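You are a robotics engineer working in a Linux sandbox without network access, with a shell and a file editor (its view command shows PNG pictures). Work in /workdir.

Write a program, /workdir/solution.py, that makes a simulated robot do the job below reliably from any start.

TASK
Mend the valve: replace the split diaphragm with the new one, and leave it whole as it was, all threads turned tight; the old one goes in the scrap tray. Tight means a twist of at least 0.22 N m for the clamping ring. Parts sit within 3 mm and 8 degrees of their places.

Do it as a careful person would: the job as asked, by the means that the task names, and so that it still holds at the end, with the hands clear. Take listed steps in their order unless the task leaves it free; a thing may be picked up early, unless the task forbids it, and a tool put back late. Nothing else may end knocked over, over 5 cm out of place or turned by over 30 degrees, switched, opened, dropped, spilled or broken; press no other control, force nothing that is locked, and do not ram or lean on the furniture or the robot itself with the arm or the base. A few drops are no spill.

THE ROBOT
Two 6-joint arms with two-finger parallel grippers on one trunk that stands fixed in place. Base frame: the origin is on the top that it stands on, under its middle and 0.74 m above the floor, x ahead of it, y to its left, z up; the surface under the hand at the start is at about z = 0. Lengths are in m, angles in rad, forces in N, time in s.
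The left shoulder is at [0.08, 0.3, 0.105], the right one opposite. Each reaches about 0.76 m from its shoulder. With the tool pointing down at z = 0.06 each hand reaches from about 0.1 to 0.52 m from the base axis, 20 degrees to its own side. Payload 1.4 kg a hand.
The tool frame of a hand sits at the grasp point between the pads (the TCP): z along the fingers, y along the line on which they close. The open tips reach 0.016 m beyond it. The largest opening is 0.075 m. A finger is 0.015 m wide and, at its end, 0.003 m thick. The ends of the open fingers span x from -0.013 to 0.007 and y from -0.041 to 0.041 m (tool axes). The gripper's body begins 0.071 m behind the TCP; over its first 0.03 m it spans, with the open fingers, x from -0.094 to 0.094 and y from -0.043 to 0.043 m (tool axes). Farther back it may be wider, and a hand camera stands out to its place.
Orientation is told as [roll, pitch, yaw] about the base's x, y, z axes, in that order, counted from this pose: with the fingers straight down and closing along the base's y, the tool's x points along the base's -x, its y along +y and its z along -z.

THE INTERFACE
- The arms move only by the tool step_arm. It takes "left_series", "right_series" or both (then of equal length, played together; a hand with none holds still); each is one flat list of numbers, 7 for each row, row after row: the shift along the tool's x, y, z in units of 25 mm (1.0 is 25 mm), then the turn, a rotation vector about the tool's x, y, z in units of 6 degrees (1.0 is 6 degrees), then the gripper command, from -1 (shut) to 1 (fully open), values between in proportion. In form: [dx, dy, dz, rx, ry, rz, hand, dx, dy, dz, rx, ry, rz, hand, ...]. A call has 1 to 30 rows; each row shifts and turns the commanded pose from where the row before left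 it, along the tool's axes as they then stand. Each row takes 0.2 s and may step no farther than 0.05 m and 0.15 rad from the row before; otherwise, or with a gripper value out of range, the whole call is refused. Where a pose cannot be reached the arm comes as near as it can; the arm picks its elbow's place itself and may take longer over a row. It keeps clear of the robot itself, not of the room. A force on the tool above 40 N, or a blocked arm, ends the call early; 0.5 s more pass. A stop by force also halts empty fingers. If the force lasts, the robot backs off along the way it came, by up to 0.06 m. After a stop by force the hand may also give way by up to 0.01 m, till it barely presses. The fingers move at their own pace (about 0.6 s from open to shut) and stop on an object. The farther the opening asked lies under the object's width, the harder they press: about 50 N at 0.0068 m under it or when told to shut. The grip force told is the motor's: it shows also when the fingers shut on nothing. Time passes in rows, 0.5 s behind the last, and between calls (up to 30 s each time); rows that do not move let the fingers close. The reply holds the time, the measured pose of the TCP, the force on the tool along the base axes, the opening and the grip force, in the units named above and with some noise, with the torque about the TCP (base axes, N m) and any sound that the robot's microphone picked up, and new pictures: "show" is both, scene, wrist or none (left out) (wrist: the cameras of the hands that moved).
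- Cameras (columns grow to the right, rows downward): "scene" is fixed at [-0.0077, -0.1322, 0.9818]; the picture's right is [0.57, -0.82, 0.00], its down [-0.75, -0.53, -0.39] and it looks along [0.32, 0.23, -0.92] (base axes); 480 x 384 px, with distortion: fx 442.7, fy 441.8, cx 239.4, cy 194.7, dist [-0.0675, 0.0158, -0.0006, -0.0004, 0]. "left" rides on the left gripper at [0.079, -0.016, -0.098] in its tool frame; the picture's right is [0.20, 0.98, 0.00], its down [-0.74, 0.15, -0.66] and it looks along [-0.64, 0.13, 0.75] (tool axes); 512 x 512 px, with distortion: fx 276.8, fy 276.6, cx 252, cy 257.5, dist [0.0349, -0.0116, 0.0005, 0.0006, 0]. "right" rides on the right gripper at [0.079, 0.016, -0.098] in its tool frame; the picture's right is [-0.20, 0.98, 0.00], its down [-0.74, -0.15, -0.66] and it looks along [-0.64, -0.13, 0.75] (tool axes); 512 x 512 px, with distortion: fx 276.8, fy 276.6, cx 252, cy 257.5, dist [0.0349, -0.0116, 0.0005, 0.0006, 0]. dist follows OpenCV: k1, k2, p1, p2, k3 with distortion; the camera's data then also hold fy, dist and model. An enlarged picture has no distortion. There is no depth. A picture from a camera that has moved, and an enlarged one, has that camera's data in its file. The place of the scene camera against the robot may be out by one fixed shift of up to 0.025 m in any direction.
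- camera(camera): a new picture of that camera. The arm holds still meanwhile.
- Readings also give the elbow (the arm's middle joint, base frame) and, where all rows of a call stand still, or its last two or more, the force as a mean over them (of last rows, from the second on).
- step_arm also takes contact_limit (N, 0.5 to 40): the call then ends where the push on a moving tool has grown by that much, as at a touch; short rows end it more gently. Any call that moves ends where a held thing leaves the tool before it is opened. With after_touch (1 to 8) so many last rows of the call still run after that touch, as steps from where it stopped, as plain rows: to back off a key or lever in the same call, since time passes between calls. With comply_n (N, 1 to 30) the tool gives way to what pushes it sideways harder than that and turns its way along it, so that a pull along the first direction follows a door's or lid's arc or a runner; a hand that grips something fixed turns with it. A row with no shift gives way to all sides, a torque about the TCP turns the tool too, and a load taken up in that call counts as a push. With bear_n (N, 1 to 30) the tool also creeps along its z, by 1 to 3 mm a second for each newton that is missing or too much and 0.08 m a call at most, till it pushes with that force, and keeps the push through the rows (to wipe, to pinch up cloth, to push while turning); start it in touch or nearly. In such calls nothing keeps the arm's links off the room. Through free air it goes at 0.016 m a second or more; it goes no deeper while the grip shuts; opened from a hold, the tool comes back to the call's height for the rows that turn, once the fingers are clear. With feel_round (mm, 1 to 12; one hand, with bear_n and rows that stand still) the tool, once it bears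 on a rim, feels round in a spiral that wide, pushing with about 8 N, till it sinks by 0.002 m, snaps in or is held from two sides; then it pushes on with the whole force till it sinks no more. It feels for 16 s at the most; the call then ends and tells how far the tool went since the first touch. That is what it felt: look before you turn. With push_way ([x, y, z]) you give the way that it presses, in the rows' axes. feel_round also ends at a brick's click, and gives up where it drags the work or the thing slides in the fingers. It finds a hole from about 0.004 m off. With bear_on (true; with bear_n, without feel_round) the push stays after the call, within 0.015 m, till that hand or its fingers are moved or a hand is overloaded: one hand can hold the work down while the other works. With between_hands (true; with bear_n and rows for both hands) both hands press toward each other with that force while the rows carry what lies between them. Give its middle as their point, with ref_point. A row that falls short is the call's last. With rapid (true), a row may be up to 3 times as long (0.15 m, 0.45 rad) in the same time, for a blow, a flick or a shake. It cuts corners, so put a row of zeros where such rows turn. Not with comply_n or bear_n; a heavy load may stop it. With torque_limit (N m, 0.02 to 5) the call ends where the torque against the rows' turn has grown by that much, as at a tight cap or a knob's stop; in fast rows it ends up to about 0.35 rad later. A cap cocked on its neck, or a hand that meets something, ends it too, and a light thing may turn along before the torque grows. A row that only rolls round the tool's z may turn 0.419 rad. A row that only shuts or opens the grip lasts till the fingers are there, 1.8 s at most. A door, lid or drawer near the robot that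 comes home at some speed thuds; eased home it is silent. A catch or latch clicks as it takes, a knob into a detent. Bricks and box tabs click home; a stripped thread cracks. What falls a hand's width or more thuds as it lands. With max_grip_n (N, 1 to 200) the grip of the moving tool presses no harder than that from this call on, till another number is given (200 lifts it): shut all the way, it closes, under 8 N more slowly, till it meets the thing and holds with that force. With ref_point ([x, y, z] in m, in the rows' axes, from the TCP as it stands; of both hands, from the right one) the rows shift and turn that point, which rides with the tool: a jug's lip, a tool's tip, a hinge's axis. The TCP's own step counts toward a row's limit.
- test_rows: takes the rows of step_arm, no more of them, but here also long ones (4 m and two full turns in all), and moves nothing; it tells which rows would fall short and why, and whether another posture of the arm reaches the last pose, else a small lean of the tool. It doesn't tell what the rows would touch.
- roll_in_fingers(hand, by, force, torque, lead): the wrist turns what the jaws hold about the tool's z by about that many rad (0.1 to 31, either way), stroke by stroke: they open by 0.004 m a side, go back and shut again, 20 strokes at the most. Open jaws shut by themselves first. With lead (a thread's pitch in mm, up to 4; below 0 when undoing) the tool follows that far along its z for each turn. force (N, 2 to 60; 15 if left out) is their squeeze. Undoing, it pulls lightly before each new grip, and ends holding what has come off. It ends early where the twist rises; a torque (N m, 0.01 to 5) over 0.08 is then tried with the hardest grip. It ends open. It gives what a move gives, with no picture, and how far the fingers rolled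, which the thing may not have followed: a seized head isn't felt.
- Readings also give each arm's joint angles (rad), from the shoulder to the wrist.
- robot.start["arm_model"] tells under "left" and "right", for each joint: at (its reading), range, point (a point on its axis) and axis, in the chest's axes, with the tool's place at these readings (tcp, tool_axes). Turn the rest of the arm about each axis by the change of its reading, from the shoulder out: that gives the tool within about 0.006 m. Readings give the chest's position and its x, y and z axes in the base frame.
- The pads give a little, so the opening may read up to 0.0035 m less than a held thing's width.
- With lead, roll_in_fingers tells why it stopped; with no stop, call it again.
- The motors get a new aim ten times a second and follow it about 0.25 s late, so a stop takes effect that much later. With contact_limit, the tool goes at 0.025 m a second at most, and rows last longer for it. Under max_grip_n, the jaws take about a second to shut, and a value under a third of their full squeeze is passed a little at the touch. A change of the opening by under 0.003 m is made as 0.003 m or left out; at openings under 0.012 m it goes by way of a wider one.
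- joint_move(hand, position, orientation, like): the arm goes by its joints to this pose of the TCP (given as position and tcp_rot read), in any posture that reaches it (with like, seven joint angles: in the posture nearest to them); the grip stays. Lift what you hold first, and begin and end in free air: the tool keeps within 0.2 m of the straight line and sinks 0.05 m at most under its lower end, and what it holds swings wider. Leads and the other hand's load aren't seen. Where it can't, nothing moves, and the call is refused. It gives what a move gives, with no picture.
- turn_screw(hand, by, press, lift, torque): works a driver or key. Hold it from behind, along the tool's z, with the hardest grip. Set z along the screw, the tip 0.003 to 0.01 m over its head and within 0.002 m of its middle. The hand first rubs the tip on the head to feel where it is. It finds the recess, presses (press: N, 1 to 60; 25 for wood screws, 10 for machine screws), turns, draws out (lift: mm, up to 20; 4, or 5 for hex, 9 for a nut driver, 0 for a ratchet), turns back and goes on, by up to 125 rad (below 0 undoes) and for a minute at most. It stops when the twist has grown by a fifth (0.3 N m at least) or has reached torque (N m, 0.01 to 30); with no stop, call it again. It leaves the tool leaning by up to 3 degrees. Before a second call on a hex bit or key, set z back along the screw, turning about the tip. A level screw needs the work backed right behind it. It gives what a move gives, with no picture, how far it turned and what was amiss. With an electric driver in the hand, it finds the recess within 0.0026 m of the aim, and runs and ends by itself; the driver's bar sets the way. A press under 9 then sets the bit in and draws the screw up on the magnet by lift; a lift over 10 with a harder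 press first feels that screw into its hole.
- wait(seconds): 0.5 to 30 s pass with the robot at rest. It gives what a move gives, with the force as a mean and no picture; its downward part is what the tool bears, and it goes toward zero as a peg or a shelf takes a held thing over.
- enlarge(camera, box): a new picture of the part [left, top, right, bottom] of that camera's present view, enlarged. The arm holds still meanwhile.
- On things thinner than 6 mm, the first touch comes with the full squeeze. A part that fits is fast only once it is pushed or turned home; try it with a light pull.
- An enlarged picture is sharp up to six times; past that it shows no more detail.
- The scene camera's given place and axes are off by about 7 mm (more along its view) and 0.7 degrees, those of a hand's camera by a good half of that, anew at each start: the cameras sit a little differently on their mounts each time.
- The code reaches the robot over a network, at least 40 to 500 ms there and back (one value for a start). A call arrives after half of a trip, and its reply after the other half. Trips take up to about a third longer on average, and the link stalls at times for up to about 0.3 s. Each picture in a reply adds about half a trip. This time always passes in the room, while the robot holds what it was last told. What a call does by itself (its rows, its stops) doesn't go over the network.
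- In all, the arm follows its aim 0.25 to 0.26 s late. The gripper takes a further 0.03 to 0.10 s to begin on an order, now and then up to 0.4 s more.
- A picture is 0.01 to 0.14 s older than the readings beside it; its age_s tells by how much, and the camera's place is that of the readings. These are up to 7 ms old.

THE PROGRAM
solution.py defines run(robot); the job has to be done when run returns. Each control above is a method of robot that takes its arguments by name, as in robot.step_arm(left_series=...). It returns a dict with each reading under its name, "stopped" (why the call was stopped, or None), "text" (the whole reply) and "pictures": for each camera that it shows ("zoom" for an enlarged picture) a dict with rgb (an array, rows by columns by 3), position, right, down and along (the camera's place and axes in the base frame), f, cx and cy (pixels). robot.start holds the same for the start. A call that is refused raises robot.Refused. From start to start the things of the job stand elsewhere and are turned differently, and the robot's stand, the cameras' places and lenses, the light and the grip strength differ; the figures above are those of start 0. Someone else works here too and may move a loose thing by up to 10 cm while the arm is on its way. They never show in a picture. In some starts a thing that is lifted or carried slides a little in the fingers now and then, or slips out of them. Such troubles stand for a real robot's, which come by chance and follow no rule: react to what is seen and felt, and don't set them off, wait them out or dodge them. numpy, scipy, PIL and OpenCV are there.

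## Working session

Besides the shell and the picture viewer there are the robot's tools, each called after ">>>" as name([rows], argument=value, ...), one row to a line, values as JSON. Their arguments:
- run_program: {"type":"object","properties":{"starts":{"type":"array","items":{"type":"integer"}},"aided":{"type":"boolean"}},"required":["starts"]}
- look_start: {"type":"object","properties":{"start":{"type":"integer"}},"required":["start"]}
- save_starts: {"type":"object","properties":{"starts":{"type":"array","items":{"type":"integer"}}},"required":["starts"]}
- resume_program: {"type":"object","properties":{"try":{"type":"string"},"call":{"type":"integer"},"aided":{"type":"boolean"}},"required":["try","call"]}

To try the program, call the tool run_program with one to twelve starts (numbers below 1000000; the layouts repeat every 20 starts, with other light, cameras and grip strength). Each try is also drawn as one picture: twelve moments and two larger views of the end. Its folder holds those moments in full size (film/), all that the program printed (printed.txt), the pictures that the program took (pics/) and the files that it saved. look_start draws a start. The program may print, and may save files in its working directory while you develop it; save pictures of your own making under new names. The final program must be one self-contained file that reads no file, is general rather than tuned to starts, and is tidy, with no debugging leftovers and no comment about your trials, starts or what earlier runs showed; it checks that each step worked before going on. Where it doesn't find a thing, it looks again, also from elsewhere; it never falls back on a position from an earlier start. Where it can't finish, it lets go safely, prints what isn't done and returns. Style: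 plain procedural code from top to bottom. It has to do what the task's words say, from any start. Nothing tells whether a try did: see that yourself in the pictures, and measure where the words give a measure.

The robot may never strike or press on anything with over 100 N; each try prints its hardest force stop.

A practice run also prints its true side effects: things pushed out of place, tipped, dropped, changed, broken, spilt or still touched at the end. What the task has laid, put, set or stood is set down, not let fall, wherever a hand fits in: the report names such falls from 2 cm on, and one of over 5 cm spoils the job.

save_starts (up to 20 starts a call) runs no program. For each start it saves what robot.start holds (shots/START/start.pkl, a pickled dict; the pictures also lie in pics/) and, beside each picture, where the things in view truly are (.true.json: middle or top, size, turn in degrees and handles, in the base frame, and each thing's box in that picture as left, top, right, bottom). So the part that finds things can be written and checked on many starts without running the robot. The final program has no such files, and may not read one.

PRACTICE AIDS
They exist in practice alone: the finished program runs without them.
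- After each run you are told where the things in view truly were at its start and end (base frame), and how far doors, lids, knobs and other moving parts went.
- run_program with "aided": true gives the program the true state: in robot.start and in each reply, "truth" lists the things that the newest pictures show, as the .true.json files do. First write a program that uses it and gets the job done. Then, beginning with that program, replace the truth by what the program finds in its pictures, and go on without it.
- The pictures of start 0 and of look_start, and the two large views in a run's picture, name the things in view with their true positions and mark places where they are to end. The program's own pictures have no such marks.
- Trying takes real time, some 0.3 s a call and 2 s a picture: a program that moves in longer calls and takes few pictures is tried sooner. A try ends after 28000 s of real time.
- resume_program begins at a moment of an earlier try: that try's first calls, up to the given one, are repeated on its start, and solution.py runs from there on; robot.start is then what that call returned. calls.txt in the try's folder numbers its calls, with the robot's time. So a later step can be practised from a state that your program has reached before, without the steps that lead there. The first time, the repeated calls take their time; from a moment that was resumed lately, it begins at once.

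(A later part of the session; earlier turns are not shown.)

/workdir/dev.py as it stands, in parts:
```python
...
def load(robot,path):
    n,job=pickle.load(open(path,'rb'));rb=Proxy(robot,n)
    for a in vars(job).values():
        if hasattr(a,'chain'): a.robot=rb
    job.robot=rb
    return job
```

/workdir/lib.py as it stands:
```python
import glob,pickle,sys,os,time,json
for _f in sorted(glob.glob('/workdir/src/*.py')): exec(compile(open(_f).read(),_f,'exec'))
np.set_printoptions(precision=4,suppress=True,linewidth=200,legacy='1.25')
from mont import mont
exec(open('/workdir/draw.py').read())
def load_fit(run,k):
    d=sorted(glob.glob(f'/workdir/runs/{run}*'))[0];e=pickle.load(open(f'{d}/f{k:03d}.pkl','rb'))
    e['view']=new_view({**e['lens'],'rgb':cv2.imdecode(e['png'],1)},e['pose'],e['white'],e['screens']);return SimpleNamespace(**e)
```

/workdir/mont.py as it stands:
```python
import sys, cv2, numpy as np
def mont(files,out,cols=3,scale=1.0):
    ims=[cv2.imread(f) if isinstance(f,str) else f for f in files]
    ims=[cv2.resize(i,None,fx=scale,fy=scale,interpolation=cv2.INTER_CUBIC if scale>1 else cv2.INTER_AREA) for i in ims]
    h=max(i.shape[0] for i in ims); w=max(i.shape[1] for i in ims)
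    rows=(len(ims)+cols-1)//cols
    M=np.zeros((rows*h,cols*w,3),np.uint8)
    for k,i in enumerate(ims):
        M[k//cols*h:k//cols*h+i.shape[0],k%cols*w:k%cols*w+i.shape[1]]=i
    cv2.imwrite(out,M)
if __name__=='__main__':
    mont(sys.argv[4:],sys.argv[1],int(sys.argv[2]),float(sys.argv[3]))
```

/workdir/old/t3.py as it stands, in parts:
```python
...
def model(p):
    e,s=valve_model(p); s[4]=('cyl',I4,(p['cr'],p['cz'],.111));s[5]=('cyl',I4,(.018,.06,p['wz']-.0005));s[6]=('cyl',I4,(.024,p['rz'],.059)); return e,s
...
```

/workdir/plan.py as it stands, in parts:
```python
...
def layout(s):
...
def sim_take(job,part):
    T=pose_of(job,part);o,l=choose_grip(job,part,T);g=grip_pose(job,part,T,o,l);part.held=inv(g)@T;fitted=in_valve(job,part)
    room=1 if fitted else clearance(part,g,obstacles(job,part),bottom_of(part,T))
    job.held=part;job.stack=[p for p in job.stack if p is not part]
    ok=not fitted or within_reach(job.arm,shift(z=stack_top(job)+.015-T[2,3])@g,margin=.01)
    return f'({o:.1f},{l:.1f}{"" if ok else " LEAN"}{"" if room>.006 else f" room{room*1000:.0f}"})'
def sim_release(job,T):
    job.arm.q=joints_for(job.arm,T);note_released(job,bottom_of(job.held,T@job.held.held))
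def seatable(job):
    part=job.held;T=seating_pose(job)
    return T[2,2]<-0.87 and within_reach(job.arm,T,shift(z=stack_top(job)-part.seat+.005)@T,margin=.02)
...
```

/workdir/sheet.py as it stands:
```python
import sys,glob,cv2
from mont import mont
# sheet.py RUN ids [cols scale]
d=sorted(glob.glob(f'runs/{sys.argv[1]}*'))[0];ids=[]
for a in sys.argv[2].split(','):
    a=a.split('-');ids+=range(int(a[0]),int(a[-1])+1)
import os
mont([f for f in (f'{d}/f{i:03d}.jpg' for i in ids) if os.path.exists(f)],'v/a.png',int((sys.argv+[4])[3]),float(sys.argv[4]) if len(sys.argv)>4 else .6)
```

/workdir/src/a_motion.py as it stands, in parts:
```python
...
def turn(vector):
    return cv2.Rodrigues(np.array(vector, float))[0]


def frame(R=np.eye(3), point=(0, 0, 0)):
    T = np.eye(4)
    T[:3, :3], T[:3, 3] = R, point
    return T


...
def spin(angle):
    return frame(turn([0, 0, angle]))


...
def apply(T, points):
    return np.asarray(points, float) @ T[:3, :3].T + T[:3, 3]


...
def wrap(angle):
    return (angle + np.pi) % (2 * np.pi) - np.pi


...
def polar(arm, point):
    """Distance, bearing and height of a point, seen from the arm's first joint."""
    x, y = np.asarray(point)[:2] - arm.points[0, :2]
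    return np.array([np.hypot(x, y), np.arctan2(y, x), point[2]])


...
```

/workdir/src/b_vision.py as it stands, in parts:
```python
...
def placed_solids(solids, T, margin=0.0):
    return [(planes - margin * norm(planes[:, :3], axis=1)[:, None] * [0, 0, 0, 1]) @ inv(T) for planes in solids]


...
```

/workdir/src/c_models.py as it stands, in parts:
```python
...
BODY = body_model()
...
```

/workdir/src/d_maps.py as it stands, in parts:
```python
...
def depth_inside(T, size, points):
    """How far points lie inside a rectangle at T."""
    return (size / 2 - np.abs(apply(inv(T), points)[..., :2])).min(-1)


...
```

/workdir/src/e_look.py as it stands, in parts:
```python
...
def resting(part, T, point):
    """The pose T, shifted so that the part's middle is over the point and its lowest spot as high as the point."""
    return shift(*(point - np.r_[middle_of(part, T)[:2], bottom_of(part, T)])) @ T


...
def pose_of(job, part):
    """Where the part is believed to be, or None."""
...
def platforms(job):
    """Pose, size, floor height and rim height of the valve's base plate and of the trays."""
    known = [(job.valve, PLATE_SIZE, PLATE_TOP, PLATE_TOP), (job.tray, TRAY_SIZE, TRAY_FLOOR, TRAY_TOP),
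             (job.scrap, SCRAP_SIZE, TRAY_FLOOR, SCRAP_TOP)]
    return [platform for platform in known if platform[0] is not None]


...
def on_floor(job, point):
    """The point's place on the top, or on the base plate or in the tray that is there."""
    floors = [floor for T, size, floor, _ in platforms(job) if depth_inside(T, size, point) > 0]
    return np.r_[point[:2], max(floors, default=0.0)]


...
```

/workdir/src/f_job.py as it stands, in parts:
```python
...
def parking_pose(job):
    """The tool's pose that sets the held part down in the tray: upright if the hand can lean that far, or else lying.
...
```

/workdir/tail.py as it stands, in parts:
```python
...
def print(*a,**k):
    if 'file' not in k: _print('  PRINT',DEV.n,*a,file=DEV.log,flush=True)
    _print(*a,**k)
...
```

View /workdir/runs/036_start9/film.png

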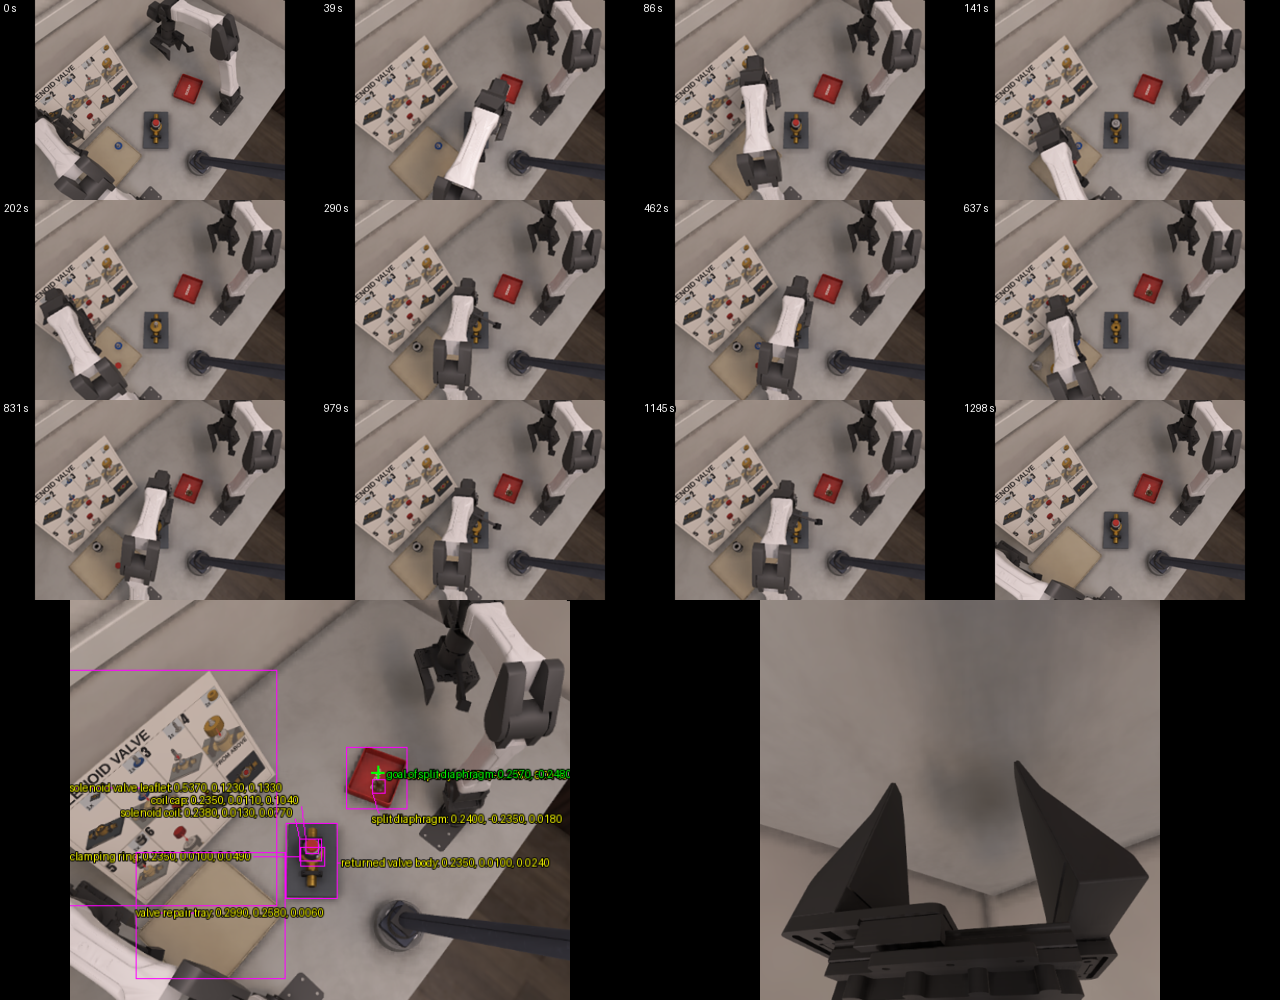

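```bash
cd /workdir && cp -r src src_036 && cat ed.py lint.py && for f in src/*.py; do awk -v f=$f 'length>120{print f":"NR":"length}' $f; done | tr '\n' ' '
```

```text
import glob
def sub(old,new,count=1):
    hits=[f for f in glob.glob('/workdir/src/*.py')+['/workdir/tail.py'] if old in open(f).read()]
    assert len(hits)==1,(hits,old[:80])
    s=open(hits[0]).read();assert count==0 or s.count(old)==count,(s.count(old),old[:80])
    open(hits[0],'w').write(s.replace(old,new))
def fn(name,new):
    """replace a whole top-level function"""
    import re
    for f in glob.glob('/workdir/src/*.py'):
        s=open(f).read();m=re.search(r'^def '+name+r'\(.*?\n(?=\n\n\S|\n*\Z)',s,re.S|re.M)
        if m:
            t=s[:m.start()]+new.strip('\n')+'\n'+s[m.end():] if new else s[:m.start()]+s[m.end()+2:]
            open(f,'w').write(t);return
    raise KeyError(name)
import ast,builtins,glob,collections,re
src=''.join(open(f).read() for f in sorted(glob.glob('/workdir/src/*.py')));t=ast.parse(src)
top=set()
for n in t.body:
    if isinstance(n,(ast.FunctionDef,ast.ClassDef)): top.add(n.name)
    elif isinstance(n,(ast.Import,ast.ImportFrom)): top|={(a.asname or a.name) for a in n.names}
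    else: top|={x.id for x in ast.walk(n) if isinstance(x,ast.Name) and isinstance(x.ctx,ast.Store)}
used=collections.Counter(x.id for x in ast.walk(t) if isinstance(x,ast.Name) and isinstance(x.ctx,ast.Load))
for n in t.body:
    if isinstance(n,ast.FunctionDef):
        loc={x.id for x in ast.walk(n) if isinstance(x,ast.Name) and isinstance(x.ctx,ast.Store)}|{x.arg for x in ast.walk(n) if isinstance(x,ast.arg)}|{x.name for x in ast.walk(n) if isinstance(x,(ast.FunctionDef,ast.ExceptHandler))}
        ld={x.id for x in ast.walk(n) if isinstance(x,ast.Name) and isinstance(x.ctx,ast.Load)}
        for x in ld-loc-top-set(dir(builtins)): print('undefined',n.name,x)
        for x in loc-ld-{n.name,'_',None}: print('unused local',n.name,x)
        for x in (loc&top)-{n.name}: print('shadows',n.name,x)
print('unused',[x for x in top if not used[x] and x!='run'])
print('lines',src.count('\n'),'longest',max(map(len,src.split('\n'))),'over 125:',sum(len(l)>125 for l in src.split('\n')))
src/a_motion.py:170:132 src/a_motion.py:173:130 src/a_motion.py:175:136 src/a_motion.py:184:145 src/b_vision.py:12:122 src/b_vision.py:52:121 src/b_vision.py:59:135 src/b_vision.py:75:125 src/b_vision.py:134:122 src/c_models.py:12:127 src/c_models.py:24:128 src/c_models.py:26:121 src/c_models.py:27:128 src/c_models.py:29:124 src/c_models.py:30:126 src/c_models.py:44:121 src/c_models.py:45:122 src/c_models.py:53:131 src/c_models.py:60:134 src/c_models.py:61:136 src/c_models.py:68:140 src/d_maps.py:26:122 src/d_maps.py:55:127 src/e_look.py:133:136 src/e_look.py:192:139 src/e_look.py:244:127 src/e_look.py:255:121 src/e_look.py:273:121 src/e_look.py:303:135 src/e_look.py:319:126 src/f_job.py:40:129 src/f_job.py:87:128 src/f_job.py:193:128 src/f_job.py:242:121 src/f_job.py:287:132 
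```

```bash
cd /workdir && cat > /tmp/t.py <<'EOF'
import pickle,glob
for s in (9,0,23):
    last=None
    for f in sorted(glob.glob(f'runs/036_start{s}/f*.pkl')):
        e=pickle.load(open(f,'rb'));t=e['truth'].get('returned valve body')
        if t:
            k=(t['centre'],t['yaw'])
            if k!=last: print(s,f[-8:],e['stage'],k);last=k
print(t)
EOF
./py /tmp/t.py; grep -h "truly, at the" -r runs/*/printed.txt 2>/dev/null | head -2; ls runs | wc -l
```

```text
9 f001.pkl calibrate the hand's camera ([0.235, 0.01, 0.024], -48.0)
9 f093.pkl turn the ring tight ([0.235, 0.01, 0.024], -49.0)
0 f001.pkl calibrate the hand's camera ([0.198, 0.054, 0.024], -145.0)
23 f001.pkl calibrate the hand's camera ([0.291, 0.114, 0.024], -105.0)
{'name': 'returned valve body', 'centre': [0.291, 0.114, 0.024], 'size': [0.17, 0.11, 0.048], 'yaw': -105.0, 'tilt': 0, 'foot_top_z': [0.0, 0.048]}
74
```

```bash
cd /workdir && cat > /tmp/mc.py <<'EOF'
from plan import *
import collections,copy
rng=np.random.default_rng(int(sys.argv[1]));stats=collections.Counter();bad=[]
def inside(points,solids):
    return any(((points@p[:,:3].T+p[:,3]).max(1)<0).any() for p in solids)
def cloud(part):
    h=part.model.hull;c=np.array([0,0,part.height/2]);return np.vstack([h,(h+c)/2])
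order=['cap','coil','ring','tube','old']
for s in range(20):
    base=layout(s)
    if base.new.pose is None: continue
    base.arm.robot=None
    for k,name in enumerate(order+['new']):
        job=copy.deepcopy(base)
        for n in order[:k]:
            p=getattr(job,n);sim_take(job,p)
            if n=='old': job.held=None;p.pose=None
            else: sim_release(job,parking_pose(job))
        part=getattr(job,name);job.stack=[p for p in job.stack if p is not part]
        for i in range(5):
            j=copy.deepcopy(job);part=getattr(j,name)
            for _ in range(100):
                where=rng.choice(['valve','way','tray'])
                a=j.valve[:3,3];b=j.scrap[:3,3] if name=='old' else j.tray[:3,3]
                c={'valve':a,'way':a+rng.random()*(b-a),'tray':b}[where]+np.r_[rng.normal(0,.04,2),0]
                tilt=rng.choice(part.tilts);T=resting(part,spin(rng.random()*6.3)@frame(turn([tilt,0,0]))@spin(rng.random()*6.3),on_floor(j,c))
                sol=placed_solids(BODY.solids,j.valve)
                for o in j.parts:
                    if o is not part and pose_of(j,o) is not None: sol+=placed_solids(o.model.solids,pose_of(j,o))
                pts=apply(T,cloud(part))
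                edge=any(abs(depth_inside(P,size,c))<0.012 for P,size,_,_ in platforms(j))
                if not inside(pts,sol) and not edge and norm(c[:2]-a[:2])>.03: break
            part.pose=T;res='ok';out=''
            try:
                for n in range(8):
                    out+=sim_take(j,part)
                    if name=='old' or seatable(j): break
                    sim_release(j,parking_pose(j))
                else: res='loop'
            except Mishap as e: res=str(e)+f' at {n}'
            stats[name,res]+=1
            if res!='ok': print(s,name,where,res,f'tilt {tilt:.1f} valve-rel',np.round(apply(inv(j.valve),c)[:2]*1000),'polar',np.round(polar(j.arm,c)[:2],2),'axis bearing',round(wrap(np.arctan2(T[1,2],T[0,2])-polar(j.arm,c)[1]),1),out,flush=True)
for k in sorted(stats): print(k,stats[k])
EOF
time ./py /tmp/mc.py 1
```

```text
0 cap way the hand cannot get at it at 0 tilt 1.5 valve-rel [ 20. -29.] polar [ 0.26 -1.15] axis bearing -2.8 
1 old tray the hand cannot get at it at 0 tilt 0.0 valve-rel [344. -52.] polar [ 0.58 -1.12] axis bearing 1.1 
1 new tray the hand cannot get at it at 0 tilt 2.0 valve-rel [-200.  138.] polar [0.31 0.17] axis bearing -2.4 
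2 cap tray there is no room in the tray at 0 tilt 3.1 valve-rel [-215.  154.] polar [0.21 0.33] axis bearing -1.0 (-0.5,-0.5)
2 coil way the hand cannot get at it at 0 tilt 1.6 valve-rel [-70.  39.] polar [ 0.2  -0.59] axis bearing -3.1 
3 cap valve the hand cannot get at it at 0 tilt 1.5 valve-rel [-14. -33.] polar [ 0.26 -0.68] axis bearing 1.3 
4 ring valve the hand cannot get at it at 0 tilt 1.6 valve-rel [ 31. -40.] polar [ 0.26 -0.44] axis bearing -0.8 
5 tube way the hand cannot get at it at 0 tilt 1.8 valve-rel [-129.  -37.] polar [ 0.28 -0.3 ] axis bearing -2.9 
5 old tray the hand cannot get at it at 0 tilt 2.0 valve-rel [298.  54.] polar [ 0.61 -1.01] axis bearing 1.8 
5 old tray the hand cannot get at it at 0 tilt 2.0 valve-rel [320.   6.] polar [ 0.6 -1.1] axis bearing -0.8 
5 old tray the hand cannot get at it at 0 tilt 0.0 valve-rel [301. -11.] polar [ 0.57 -1.11] axis bearing 1.1 
5 new valve the hand cannot get at it at 0 tilt 2.0 valve-rel [ 10. -39.] polar [ 0.34 -0.72] axis bearing 0.1 
6 old tray the hand cannot get at it at 0 tilt 2.0 valve-rel [ 81. 352.] polar [ 0.6  -0.98] axis bearing -1.8 
6 new valve the hand cannot get at it at 0 tilt 2.0 valve-rel [-32. -33.] polar [ 0.25 -0.46] axis bearing -1.5 
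7 coil valve the hand cannot get at it at 0 tilt 1.6 valve-rel [41. 31.] polar [ 0.28 -0.79] axis bearing 1.5 
9 tube tray the hand cannot get at it at 0 tilt 1.8 valve-rel [-95. 215.] polar [ 0.28 -0.27] axis bearing 2.5 
11 tube tray the hand cannot get at it at 0 tilt 1.8 valve-rel [-287. -100.] polar [0.29 0.15] axis bearing 2.3 
11 old tray the hand cannot get at it at 0 tilt 0.0 valve-rel [171. 266.] polar [ 0.59 -1.16] axis bearing 1.2 
11 old way the hand cannot get at it at 0 tilt 0.0 valve-rel [146. 262.] polar [ 0.58 -1.12] axis bearing 1.1 
11 old tray the hand cannot get at it at 0 tilt 0.0 valve-rel [142. 259.] polar [ 0.57 -1.12] axis bearing 1.1 
13 ring way the hand cannot get at it at 0 tilt 1.6 valve-rel [-124.   57.] polar [ 0.12 -1.11] axis bearing 0.1 
14 ring way there is no room in the tray at 0 tilt 3.1 valve-rel [-245.  -41.] polar [0.22 0.17] axis bearing -0.4 (-1.5,0.2)
14 tube tray there is no room in the tray at 0 tilt 1.8 valve-rel [-270.  -60.] polar [0.21 0.29] axis bearing 1.0 (2.8,0.2 room0)
17 old way the hand cannot get at it at 0 tilt 2.0 valve-rel [28. 29.] polar [ 0.32 -0.47] axis bearing -2.5 
19 old tray the hand cannot get at it at 0 tilt 0.0 valve-rel [214. 182.] polar [ 0.57 -0.99] axis bearing 1.0 
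('cap', 'ok') 97
('cap', 'the hand cannot get at it at 0') 2
('cap', 'there is no room in the tray at 0') 1
('coil', 'ok') 98
('coil', 'the hand cannot get at it at 0') 2
('new', 'ok') 97
('new', 'the hand cannot get at it at 0') 3
('old', 'ok') 90
('old', 'the hand cannot get at it at 0') 10
('ring', 'ok') 97
('ring', 'the hand cannot get at it at 0') 2
('ring', 'there is no room in the tray at 0') 1
('tube', 'ok') 96
('tube', 'the hand cannot get at it at 0') 3
('tube', 'there is no room in the tray at 0') 1
real	6m20.175s
user	6m17.073s
sys	0m2.613s
```

>>> run_program(starts=[100,101,102,103,104,105,106,107,108,109,110,111], aided=true)

```text
start 100: the program ran to its end; ended at 1250 s after 583 calls; force stops 0; side effects: none; picture: runs/037_start100/film.png
truly, at the start (base frame, m): returned valve body middle [0.198, 0.054, 0.024], turned -145.0 degrees; new diaphragm middle [0.281, 0.202, 0.019], turned 41.0 degrees; solenoid coil middle [0.2, 0.051, 0.077], turned -145.0 degrees; clamping ring middle [0.198, 0.054, 0.049], turned -145.0 degrees; coil cap middle [0.198, 0.054, 0.104], turned -145.0 degrees; scrap tray top [0.306, -0.139, 0.004], turned -61.0 degrees; valve repair tray middle [0.298, 0.293, 0.006], turned -94.0 degrees; scrap tray middle [0.306, -0.139, 0.014], turned -61.0 degrees; solenoid valve leaflet middle [0.603, 0.131, 0.133], turned -94.0 degrees
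truly, at the end (base frame, m): returned valve body middle [0.198, 0.054, 0.024], turned -145.0 degrees; solenoid coil middle [0.2, 0.052, 0.077], turned -145.0 degrees; clamping ring middle [0.198, 0.054, 0.049], turned -122.0 degrees; coil cap middle [0.198, 0.054, 0.104], turned -144.0 degrees; split diaphragm middle [0.28, -0.123, 0.018], turned -146.0 degrees; scrap tray top [0.306, -0.139, 0.004], turned -61.0 degrees; valve repair tray middle [0.298, 0.293, 0.006], turned -94.0 degrees; solenoid valve leaflet middle [0.603, 0.131, 0.133], turned -94.0 degrees; scrap tray middle [0.306, -0.139, 0.014], turned -61.0 degrees
The ring was turned tight with 0.35 N m.
calls 583 real 928

start 101: the program ran to its end; ended at 1121 s after 561 calls; force stops 0; side effects: none; picture: runs/037_start101/film.png
truly, at the start (base frame, m): returned valve body middle [0.281, 0.124, 0.024], turned -76.0 degrees; new diaphragm middle [0.325, 0.375, 0.019], turned 85.0 degrees; solenoid coil middle [0.284, 0.125, 0.077], turned -76.0 degrees; clamping ring middle [0.281, 0.124, 0.049], turned -76.0 degrees; coil cap middle [0.281, 0.124, 0.104], turned -76.0 degrees; scrap tray top [0.339, -0.08, 0.004], turned -82.0 degrees; valve repair tray middle [0.303, 0.4, 0.006], turned -78.0 degrees; scrap tray middle [0.339, -0.08, 0.014], turned -82.0 degrees; solenoid valve leaflet middle [0.579, 0.09, 0.133], turned -80.0 degrees
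truly, at the end (base frame, m): returned valve body middle [0.281, 0.124, 0.024], turned -76.0 degrees; solenoid coil middle [0.284, 0.124, 0.077], turned -78.0 degrees; clamping ring middle [0.281, 0.124, 0.049], turned -50.0 degrees; coil cap middle [0.281, 0.124, 0.104], turned -75.0 degrees; split diaphragm middle [0.321, -0.055, 0.018], turned -92.0 degrees; scrap tray top [0.339, -0.08, 0.004], turned -82.0 degrees; valve repair tray middle [0.303, 0.4, 0.006], turned -78.0 degrees; solenoid valve leaflet middle [0.579, 0.09, 0.133], turned -80.0 degrees; scrap tray middle [0.339, -0.08, 0.014], turned -82.0 degrees
The ring was turned tight with 0.35 N m.
calls 561 real 841

start 102: the program ran to its end; ended at 1034 s after 522 calls; force stops 0; side effects: none; picture: runs/037_start102/film.png
truly, at the start (base frame, m): returned valve body middle [0.223, 0.108, 0.024], turned -63.0 degrees; new diaphragm middle [0.285, 0.361, 0.019], turned 56.0 degrees; solenoid coil middle [0.226, 0.11, 0.077], turned -63.0 degrees; clamping ring middle [0.223, 0.108, 0.049], turned -63.0 degrees; coil cap middle [0.223, 0.108, 0.104], turned -63.0 degrees; scrap tray top [0.369, -0.112, 0.004], turned -109.0 degrees; valve repair tray middle [0.317, 0.378, 0.006], turned -98.0 degrees; solenoid valve leaflet middle [0.587, 0.232, 0.133], turned -95.0 degrees; scrap tray middle [0.369, -0.112, 0.014], turned -109.0 degrees
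truly, at the end (base frame, m): returned valve body middle [0.223, 0.108, 0.024], turned -63.0 degrees; solenoid coil middle [0.226, 0.109, 0.077], turned -63.0 degrees; clamping ring middle [0.223, 0.108, 0.049], turned -43.0 degrees; coil cap middle [0.223, 0.108, 0.104], turned -64.0 degrees; split diaphragm middle [0.363, -0.08, 0.018], turned -65.0 degrees; scrap tray top [0.369, -0.112, 0.004], turned -109.0 degrees; valve repair tray middle [0.317, 0.378, 0.006], turned -98.0 degrees; solenoid valve leaflet middle [0.587, 0.232, 0.133], turned -95.0 degrees; scrap tray middle [0.369, -0.112, 0.014], turned -109.0 degrees
The ring was turned tight with 0.38 N m.
calls 522 real 807

start 103: the program ran to its end; ended at 1085 s after 597 calls; force stops 0; side effects: none; picture: runs/037_start103/film.png
truly, at the start (base frame, m): returned valve body middle [0.291, 0.114, 0.024], turned -105.0 degrees; new diaphragm middle [0.309, 0.26, 0.019], turned -44.0 degrees; solenoid coil middle [0.295, 0.113, 0.077], turned -105.0 degrees; clamping ring middle [0.291, 0.114, 0.049], turned -105.0 degrees; coil cap middle [0.291, 0.114, 0.104], turned -105.0 degrees; scrap tray top [0.334, -0.111, 0.004], turned -91.0 degrees; valve repair tray middle [0.337, 0.356, 0.006], turned -92.0 degrees; scrap tray middle [0.334, -0.111, 0.014], turned -91.0 degrees; solenoid valve leaflet middle [0.609, 0.058, 0.133], turned -89.0 degrees
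truly, at the end (base frame, m): returned valve body middle [0.291, 0.114, 0.024], turned -105.0 degrees; solenoid coil middle [0.295, 0.113, 0.077], turned -108.0 degrees; clamping ring middle [0.291, 0.114, 0.049], turned -82.0 degrees; coil cap middle [0.291, 0.114, 0.104], turned -105.0 degrees; split diaphragm middle [0.318, -0.084, 0.018], turned -121.0 degrees; scrap tray top [0.334, -0.111, 0.004], turned -91.0 degrees; valve repair tray middle [0.337, 0.356, 0.006], turned -92.0 degrees; scrap tray middle [0.334, -0.111, 0.014], turned -91.0 degrees; solenoid valve leaflet middle [0.609, 0.058, 0.133], turned -89.0 degrees
Trying to put the new diaphragm in: it does not sit in its place
The ring was turned tight with 0.37 N m.
calls 597 real 853

start 104: the program ran to its end; ended at 1192 s after 589 calls; force stops 0; side effects: none; picture: runs/037_start104/film.png
truly, at the start (base frame, m): returned valve body middle [0.343, 0.201, 0.024], turned -115.0 degrees; new diaphragm middle [0.32, 0.403, 0.019], turned 50.0 degrees; solenoid coil middle [0.347, 0.199, 0.077], turned -115.0 degrees; clamping ring middle [0.343, 0.201, 0.049], turned -115.0 degrees; coil cap middle [0.343, 0.201, 0.104], turned -115.0 degrees; valve repair tray middle [0.342, 0.496, 0.006], turned -104.0 degrees; solenoid valve leaflet middle [0.626, 0.174, 0.133], turned -89.0 degrees; scrap tray middle [0.361, -0.027, 0.014], turned -58.0 degrees
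truly, at the end (base frame, m): returned valve body middle [0.343, 0.201, 0.024], turned -115.0 degrees; solenoid coil middle [0.346, 0.199, 0.077], turned -113.0 degrees; clamping ring middle [0.343, 0.201, 0.049], turned -95.0 degrees; coil cap middle [0.344, 0.2, 0.104], turned -117.0 degrees; split diaphragm middle [0.331, -0.012, 0.018], turned -147.0 degrees; scrap tray top [0.361, -0.027, 0.004], turned -58.0 degrees; valve repair tray middle [0.342, 0.496, 0.006], turned -104.0 degrees; solenoid valve leaflet middle [0.626, 0.174, 0.133], turned -89.0 degrees; scrap tray middle [0.361, -0.027, 0.014], turned -58.0 degrees
The ring was turned tight with 0.37 N m.
calls 589 real 906

start 105: the program ran to its end; ended at 1172 s after 541 calls; force stops 0; side effects: none; picture: runs/037_start105/film.png
truly, at the start (base frame, m): returned valve body middle [0.354, 0.085, 0.024], turned -95.0 degrees; new diaphragm middle [0.334, 0.234, 0.019], turned -91.0 degrees; solenoid coil middle [0.358, 0.084, 0.077], turned -95.0 degrees; clamping ring middle [0.354, 0.085, 0.049], turned -95.0 degrees; coil cap middle [0.354, 0.085, 0.104], turned -95.0 degrees; scrap tray top [0.315, -0.194, 0.004], turned -95.0 degrees; valve repair tray middle [0.33, 0.324, 0.006], turned -96.0 degrees; scrap tray middle [0.315, -0.194, 0.014], turned -95.0 degrees; solenoid valve leaflet middle [0.565, 0.15, 0.133], turned -90.0 degrees
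truly, at the end (base frame, m): returned valve body middle [0.354, 0.085, 0.024], turned -95.0 degrees; solenoid coil middle [0.357, 0.084, 0.077], turned -96.0 degrees; clamping ring middle [0.354, 0.085, 0.049], turned -66.0 degrees; coil cap middle [0.354, 0.084, 0.104], turned -95.0 degrees; split diaphragm middle [0.309, -0.177, 0.018], turned -122.0 degrees; scrap tray top [0.315, -0.194, 0.004], turned -95.0 degrees; valve repair tray middle [0.33, 0.324, 0.006], turned -96.0 degrees; scrap tray middle [0.315, -0.194, 0.014], turned -95.0 degrees; solenoid valve leaflet middle [0.565, 0.15, 0.133], turned -90.0 degrees
The ring was turned tight with 0.34 N m.
calls 541 real 874

start 106: the program ran to its end; ended at 1194 s after 562 calls; force stops 0; side effects: none; picture: runs/037_start106/film.png
truly, at the start (base frame, m): returned valve body middle [0.274, 0.144, 0.024], turned -148.0 degrees; new diaphragm middle [0.307, 0.296, 0.019], turned -154.0 degrees; solenoid coil middle [0.276, 0.141, 0.077], turned -148.0 degrees; clamping ring middle [0.274, 0.144, 0.049], turned -148.0 degrees; coil cap middle [0.274, 0.144, 0.104], turned -148.0 degrees; scrap tray top [0.358, -0.106, 0.004], turned -62.0 degrees; solenoid valve leaflet middle [0.564, 0.286, 0.133], turned -88.0 degrees; valve repair tray middle [0.294, 0.393, 0.006], turned -76.0 degrees; scrap tray middle [0.358, -0.106, 0.014], turned -62.0 degrees
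truly, at the end (base frame, m): returned valve body middle [0.274, 0.144, 0.024], turned -148.0 degrees; solenoid coil middle [0.275, 0.141, 0.077], turned -149.0 degrees; clamping ring middle [0.274, 0.144, 0.049], turned -123.0 degrees; coil cap middle [0.273, 0.144, 0.104], turned -148.0 degrees; split diaphragm middle [0.333, -0.091, 0.018], turned -167.0 degrees; scrap tray top [0.358, -0.106, 0.004], turned -62.0 degrees; valve repair tray middle [0.294, 0.393, 0.006], turned -76.0 degrees; solenoid valve leaflet middle [0.564, 0.286, 0.133], turned -88.0 degrees; scrap tray middle [0.358, -0.106, 0.014], turned -62.0 degrees
The ring was turned tight with 0.33 N m.
Trying to put the coil on: stopped in row 7 (left hand): the held thing left the tool; the commanded pose is now the measured one
calls 562 real 917

start 107: the program ran to its end; ended at 1150 s after 610 calls; force stops 0; side effects: none; picture: runs/037_start107/film.png
truly, at the start (base frame, m): returned valve body middle [0.276, 0.147, 0.024], turned -145.0 degrees; new diaphragm middle [0.305, 0.415, 0.019], turned 134.0 degrees; solenoid coil middle [0.278, 0.144, 0.077], turned -145.0 degrees; clamping ring middle [0.276, 0.147, 0.049], turned -145.0 degrees; coil cap middle [0.276, 0.147, 0.104], turned -145.0 degrees; scrap tray top [0.312, -0.077, 0.004], turned -109.0 degrees; solenoid valve leaflet middle [0.583, 0.154, 0.133], turned -80.0 degrees; valve repair tray middle [0.295, 0.467, 0.006], turned -79.0 degrees; scrap tray middle [0.312, -0.077, 0.014], turned -109.0 degrees
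truly, at the end (base frame, m): returned valve body middle [0.276, 0.147, 0.024], turned -145.0 degrees; solenoid coil middle [0.278, 0.143, 0.077], turned -145.0 degrees; clamping ring middle [0.276, 0.147, 0.049], turned -123.0 degrees; coil cap middle [0.276, 0.146, 0.104], turned -146.0 degrees; split diaphragm middle [0.304, -0.05, 0.018], turned -164.0 degrees; scrap tray top [0.312, -0.077, 0.004], turned -109.0 degrees; valve repair tray middle [0.295, 0.467, 0.006], turned -79.0 degrees; solenoid valve leaflet middle [0.583, 0.154, 0.133], turned -80.0 degrees; scrap tray middle [0.312, -0.077, 0.014], turned -109.0 degrees
The ring was turned tight with 0.37 N m.
calls 610 real 877

start 108: the program ran to its end; ended at 1223 s after 643 calls; force stops 0; side effects: none; picture: runs/037_start108/film.png
truly, at the start (base frame, m): returned valve body middle [0.409, 0.169, 0.024], turned -108.0 degrees; new diaphragm middle [0.314, 0.411, 0.019], turned 49.0 degrees; solenoid coil middle [0.413, 0.168, 0.077], turned -108.0 degrees; clamping ring middle [0.409, 0.169, 0.049], turned -108.0 degrees; coil cap middle [0.409, 0.169, 0.104], turned -108.0 degrees; scrap tray top [0.34, -0.099, 0.004], turned -119.0 degrees; valve repair tray middle [0.337, 0.448, 0.006], turned -77.0 degrees; solenoid valve leaflet middle [0.611, 0.213, 0.133], turned -87.0 degrees; scrap tray middle [0.34, -0.099, 0.014], turned -119.0 degrees
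truly, at the end (base frame, m): returned valve body middle [0.409, 0.169, 0.024], turned -108.0 degrees; solenoid coil middle [0.412, 0.168, 0.077], turned -107.0 degrees; clamping ring middle [0.409, 0.169, 0.049], turned -117.0 degrees; coil cap middle [0.409, 0.169, 0.104], turned -108.0 degrees; split diaphragm middle [0.34, -0.069, 0.018], turned -140.0 degrees; scrap tray top [0.34, -0.099, 0.004], turned -119.0 degrees; valve repair tray middle [0.337, 0.448, 0.006], turned -77.0 degrees; solenoid valve leaflet middle [0.611, 0.213, 0.133], turned -87.0 degrees; scrap tray middle [0.34, -0.099, 0.014], turned -119.0 degrees
The ring was turned tight with 0.35 N m.
calls 643 real 910

start 109: the program ran to its end; ended at 1135 s after 596 calls; force stops 0; side effects: none; picture: runs/037_start109/film.png
truly, at the start (base frame, m): returned valve body middle [0.235, 0.01, 0.024], turned -48.0 degrees; new diaphragm middle [0.307, 0.174, 0.019], turned -63.0 degrees; solenoid coil middle [0.238, 0.013, 0.077], turned -48.0 degrees; clamping ring middle [0.235, 0.01, 0.049], turned -48.0 degrees; coil cap middle [0.235, 0.01, 0.104], turned -48.0 degrees; scrap tray top [0.256, -0.246, 0.004], turned -71.0 degrees; valve repair tray middle [0.299, 0.258, 0.006], turned -87.0 degrees; scrap tray middle [0.256, -0.246, 0.014], turned -71.0 degrees; solenoid valve leaflet middle [0.537, 0.123, 0.133], turned -88.0 degrees
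truly, at the end (base frame, m): returned valve body middle [0.235, 0.01, 0.024], turned -48.0 degrees; solenoid coil middle [0.237, 0.013, 0.077], turned -47.0 degrees; clamping ring middle [0.235, 0.01, 0.049], turned -26.0 degrees; coil cap middle [0.235, 0.011, 0.104], turned -8.0 degrees; split diaphragm middle [0.246, -0.238, 0.018], turned -61.0 degrees; scrap tray top [0.256, -0.246, 0.004], turned -71.0 degrees; valve repair tray middle [0.299, 0.258, 0.006], turned -87.0 degrees; scrap tray middle [0.256, -0.246, 0.014], turned -71.0 degrees; solenoid valve leaflet middle [0.537, 0.123, 0.133], turned -88.0 degrees
The ring was turned tight with 0.39 N m.
Trying to put the cap on: it is not seen where it was
cap: it is not seen where it was
calls 596 real 863

start 110: the program ran to its end; ended at 1133 s after 553 calls; force stops 0; side effects: none; picture: runs/037_start110/film.png
truly, at the start (base frame, m): returned valve body middle [0.197, 0.073, 0.024], turned -39.0 degrees; new diaphragm middle [0.338, 0.365, 0.019], turned -37.0 degrees; solenoid coil middle [0.199, 0.076, 0.077], turned -39.0 degrees; clamping ring middle [0.197, 0.073, 0.049], turned -39.0 degrees; coil cap middle [0.197, 0.073, 0.104], turned -39.0 degrees; scrap tray top [0.374, -0.141, 0.004], turned -57.0 degrees; valve repair tray middle [0.367, 0.389, 0.006], turned -84.0 degrees; scrap tray middle [0.374, -0.141, 0.014], turned -57.0 degrees; solenoid valve leaflet middle [0.619, 0.131, 0.133], turned -93.0 degrees
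truly, at the end (base frame, m): returned valve body middle [0.197, 0.073, 0.024], turned -40.0 degrees; solenoid coil middle [0.199, 0.076, 0.077], turned -39.0 degrees; clamping ring middle [0.197, 0.073, 0.049], turned -30.0 degrees; coil cap middle [0.197, 0.073, 0.104], turned -40.0 degrees; split diaphragm middle [0.348, -0.131, 0.018], turned -38.0 degrees; scrap tray top [0.374, -0.141, 0.004], turned -57.0 degrees; valve repair tray middle [0.367, 0.389, 0.006], turned -84.0 degrees; solenoid valve leaflet middle [0.619, 0.131, 0.133], turned -93.0 degrees; scrap tray middle [0.374, -0.141, 0.014], turned -57.0 degrees
ring: it is not seen where it was
The ring was turned tight with 0.37 N m.
calls 553 real 874

start 111: the program ran to its end; ended at 1504 s after 732 calls; force stops 0; side effects: none; picture: runs/037_start111/film.png
truly, at the start (base frame, m): returned valve body middle [0.219, 0.066, 0.024], turned -133.0 degrees; new diaphragm middle [0.333, 0.329, 0.019], turned -8.0 degrees; solenoid coil middle [0.222, 0.064, 0.077], turned -133.0 degrees; clamping ring middle [0.219, 0.066, 0.049], turned -133.0 degrees; coil cap middle [0.219, 0.066, 0.104], turned -133.0 degrees; valve repair tray middle [0.353, 0.354, 0.006], turned -84.0 degrees; scrap tray middle [0.297, -0.205, 0.014], turned -52.0 degrees; solenoid valve leaflet middle [0.575, -0.014, 0.133], turned -91.0 degrees
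truly, at the end (base frame, m): returned valve body middle [0.22, 0.066, 0.024], turned -133.0 degrees; solenoid coil middle [0.222, 0.064, 0.077], turned -132.0 degrees; clamping ring middle [0.22, 0.066, 0.049], turned -112.0 degrees; coil cap middle [0.22, 0.066, 0.104], turned -132.0 degrees; valve repair tray middle [0.353, 0.354, 0.006], turned -84.0 degrees; scrap tray middle [0.297, -0.205, 0.014], turned -52.0 degrees; solenoid valve leaflet middle [0.575, -0.014, 0.133], turned -91.0 degrees
Trying to put the new diaphragm in: it is not seen where it was
new diaphragm: it is not seen where it was
Trying to put the new diaphragm in: stopped in row 9 (left hand): the held thing left the tool; the commanded pose is now the measured one
new diaphragm: it is not seen where it was
Trying to put the new diaphragm in: stopped in row 6 (left hand): the held thing left the tool; the commanded pose is now the measured one
new diaphragm: it is not seen where it was
Trying to put the new diaphragm in: it does not sit in its place
Trying to put the ring on: stopped in row 8 (left hand): the held thing left the tool; the commanded pose is now the measured one
ring: it is not seen where it was
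The ring was turned tight with 0.36 N m.
calls 732 real 1035
```

```bash
cd /workdir && cat > /tmp/t.py <<'EOF'
import pickle,glob,sys
for s in sys.argv[1:]:
    f=sorted(glob.glob(f'runs/{s}/f*.pkl'))[-1];e=pickle.load(open(f,'rb'))
    for n in ('split diaphragm','scrap tray','new diaphragm','core tube'): print(s,e['truth'].get(n))
EOF
./py /tmp/t.py 037_start111; grep "  fit \|PRINT" runs/037_start103/log.txt | grep -B6 -A12 "does not sit" | cut -c1-150;  grep "  fit \|PRINT" runs/037_start111/log.txt | grep -v " hunt<" | grep -B6 -A12 "does not sit" | cut -c1-150
```

```text
037_start111 {'name': 'split diaphragm', 'centre': [0.294, -0.178, 0.018], 'size': [0.033, 0.033, 0.028], 'yaw': -143.0, 'tilt': 0, 'foot_top_z': [0.004, 0.032]}
037_start111 {'name': 'scrap tray', 'centre': [0.297, -0.205, 0.014], 'size': [0.13, 0.11, 0.028], 'yaw': -52.0, 'tilt': 0, 'foot_top_z': [0.0, 0.028]}
037_start111 {'name': 'new diaphragm', 'centre': [0.22, 0.067, 0.056], 'size': [0.033, 0.033, 0.028], 'yaw': 21.0, 'tilt': 0, 'foot_top_z': [0.042, 0.07]}
037_start111 {'name': 'core tube', 'centre': [0.22, 0.066, 0.077], 'size': [0.039, 0.039, 0.058], 'yaw': -131.0, 'tilt': 0, 'foot_top_z': [0.048, 0.106]}
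  fit 66 n=252 measure_part<take share=0.97 at=[296.6 261.1   4.2] tilt=0.005 off=[-0.6 -0.9 -0.   4.5 -0.3 -0. ]
  fit 67 n=263 measure_held<take share=1.00 at=[299.1 259.9  33.8] tilt=0.006 off=[ 2.1 -0.3 15.5  1.1 -3.7  0. ]
  fit 68 n=266 measure_held<put_on share=1.00 at=[278.9 113.9  62.1] tilt=0.006 off=[-0.1  0.1 12.2 -0.3 -2.   0. ]
  fit 69 n=267 closely<measure_valve share=1.00 at=[278.8 114.2  -0.3] tilt=0.001 off=[-2.3 -0.9 -0.3 -0.1  1.1 -3.3]
  fit 70 n=277 closely<measure_valve share=1.00 at=[281.9 115.2   0.9] tilt=0.001 off=[ 0.8  0.1  0.9 -0.5 -0.7  2.1]
  fit 71 n=278 measure_part<check_seated share=0.87 at=[283.3 113.5  40.3] tilt=0.006 off=[ 2.2 -1.6 -1.7  0.3 -6.2 -0. ]
  PRINT 278 Trying to put the new diaphragm in: it does not sit in its place
  fit 72 n=283 closely<measure_valve share=1.00 at=[281.3 115.3  -0.4] tilt=0.002 off=[ 0.3  0.2 -0.4  1.2 -1.8  0.3]
  fit 73 n=284 measure_part<find share=0.87 at=[283.3 113.7  40.2] tilt=0.007 off=[ 2.2 -1.4 -1.8  1.  -7.  -0. ]
  fit 74 n=286 closely<measure_valve share=1.00 at=[281.  115.9  -0.3] tilt=0.003 off=[-0.1  0.8 -0.3  1.6  2.1  2.7]
  fit 75 n=288 measure_part<take share=0.81 at=[280.5 114.3  43.6] tilt=0.001 off=[-0.5 -0.8  1.6  0.4 -0.8  0. ]
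  fit 76 n=296 measure_held<take share=1.00 at=[280.1 115.9  67.8] tilt=0.003 off=[ 0.  -0.3 11.8 -4.4 -1.6  0. ]
  fit 77 n=298 measure_held<put_on share=1.00 at=[280.7 116.1  62.1] tilt=0.002 off=[ 0.1 -0.  11.9 -1.2 -0.8  0. ]
  fit 78 n=299 closely<measure_valve share=1.00 at=[281.2 115.4  -0. ] tilt=0.002 off=[ 0.2  0.3 -0.  -1.8 -0.5  0.6]
  fit 79 n=313 closely<measure_valve share=1.00 at=[280.7 114.    0.8] tilt=0.001 off=[-0.4 -1.1  0.8 -0.6 -0.4 -3.4]
  fit 80 n=314 measure_part<check_seated share=0.84 at=[281.6 115.   43.1] tilt=0.001 off=[ 0.5 -0.1  1.1 -0.4 -0.9  0. ]
  fit 81 n=316 measure_part<find share=0.72 at=[281.9 428.8   2.7] tilt=0.013 off=[ 0.4  2.4 -2.7  7.8  9.9  0. ]
  fit 82 n=319 measure_part<take share=0.78 at=[280.6 427.7   4.1] tilt=0.019 off=[   -1.5    -0.9     1.4    -1.6    25.8 -2537.5]
  fit 83 n=328 measure_held<take share=0.92 at=[276.1 423.8  28.3] tilt=0.015 off=[-1.6 -0.9 14.3  4.2  5.1 -0.1]
  fit 120 n=361 measure_part<take share=0.96 at=[310.8 233.3  10.8] tilt=0.716 off=[-1.1 -0.6  2.1  3.  -1.  -1.2]
  fit 121 n=368 measure_held<take share=0.99 at=[311.6 231.7  35.1] tilt=0.723 off=[ 0.6 -1.6 12.3  1.1 -0.1 -0.2]
  fit 122 n=371 measure_held<put_on share=1.00 at=[231.9  72.3  64.1] tilt=0.002 off=[-0.2  0.2 12.2  0.5  0.   0. ]
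  fit 123 n=372 closely<measure_valve share=1.00 at=[229.1  69.5  -0. ] tilt=0.004 off=[-2.7 -1.3 -0.  -3.3  2.8 -1.9]
  fit 124 n=382 closely<measure_valve share=0.98 at=[233.   71.2   0.3] tilt=0.003 off=[ 1.2  0.4  0.3 -0.3 -2.9  0.7]
  fit 125 n=383 measure_part<check_seated share=0.83 at=[233.9  68.   40.7] tilt=0.003 off=[ 2.1 -2.8 -1.3  0.4 -3.4  0. ]
  PRINT 383 Trying to put the new diaphragm in: it does not sit in its place
  fit 126 n=388 closely<measure_valve share=1.00 at=[232.3  71.5  -0.3] tilt=0.003 off=[ 0.5  0.6 -0.3  1.4  2.4  2.8]
  fit 127 n=389 measure_part<find share=0.82 at=[231.7  70.2  43.1] tilt=0.002 off=[-0.1 -0.6  1.1  1.3 -1.5  0. ]
  fit 128 n=391 closely<measure_valve share=1.00 at=[232.   71.   -0.2] tilt=0.001 off=[ 0.1  0.2 -0.2  1.   0.6  1.3]
  fit 129 n=393 measure_part<take share=0.85 at=[231.9  70.7  44.2] tilt=0.004 off=[ 0.1 -0.1  2.2  0.8 -3.6  0. ]
  fit 130 n=401 measure_held<take share=0.99 at=[233.9  70.8  68.5] tilt=0.008 off=[ 0.8 -0.4 10.9 -1.8 -2.7 -0. ]
  fit 131 n=403 measure_held<put_on share=0.99 at=[232.2  71.2  63.6] tilt=0.001 off=[ 0.1 -0.1 11.8 -0.7 -0.2 -0. ]
  fit 132 n=404 closely<measure_valve share=1.00 at=[231.3  70.7   0.4] tilt=0.000 off=[-0.5 -0.2  0.4 -0.  -0.4 -2. ]
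  fit 133 n=412 closely<measure_valve share=1.00 at=[232.3  70.7   0.1] tilt=0.002 off=[ 0.4 -0.1  0.1 -1.4 -1.4 -0.7]
  fit 134 n=413 measure_part<check_seated share=0.90 at=[231.8  71.6  43.6] tilt=0.001 off=[-0.   0.7  1.6 -1.3 -0.7  0. ]
  fit 135 n=415 measure_part<find share=0.88 at=[367.2 435.8   5.4] tilt=0.015 off=[-0.2  1.5 -0.2 11.8 10.  -0. ]
  fit 136 n=418 measure_part<take share=0.91 at=[367.4 435.    5.2] tilt=0.015 off=[-0.1 -0.5 -0.2 11.8  9.7 -0. ]
  fit 137 n=427 measure_held<take share=0.83 at=[366.5 434.7  28.3] tilt=0.009 off=[ 0.5  1.2 11.1  7.5  1.7 -0.1]
```

```bash
cd /workdir && python sheet.py 037_start103 71,75,80 3 0.85
```

```text
(no output)
```

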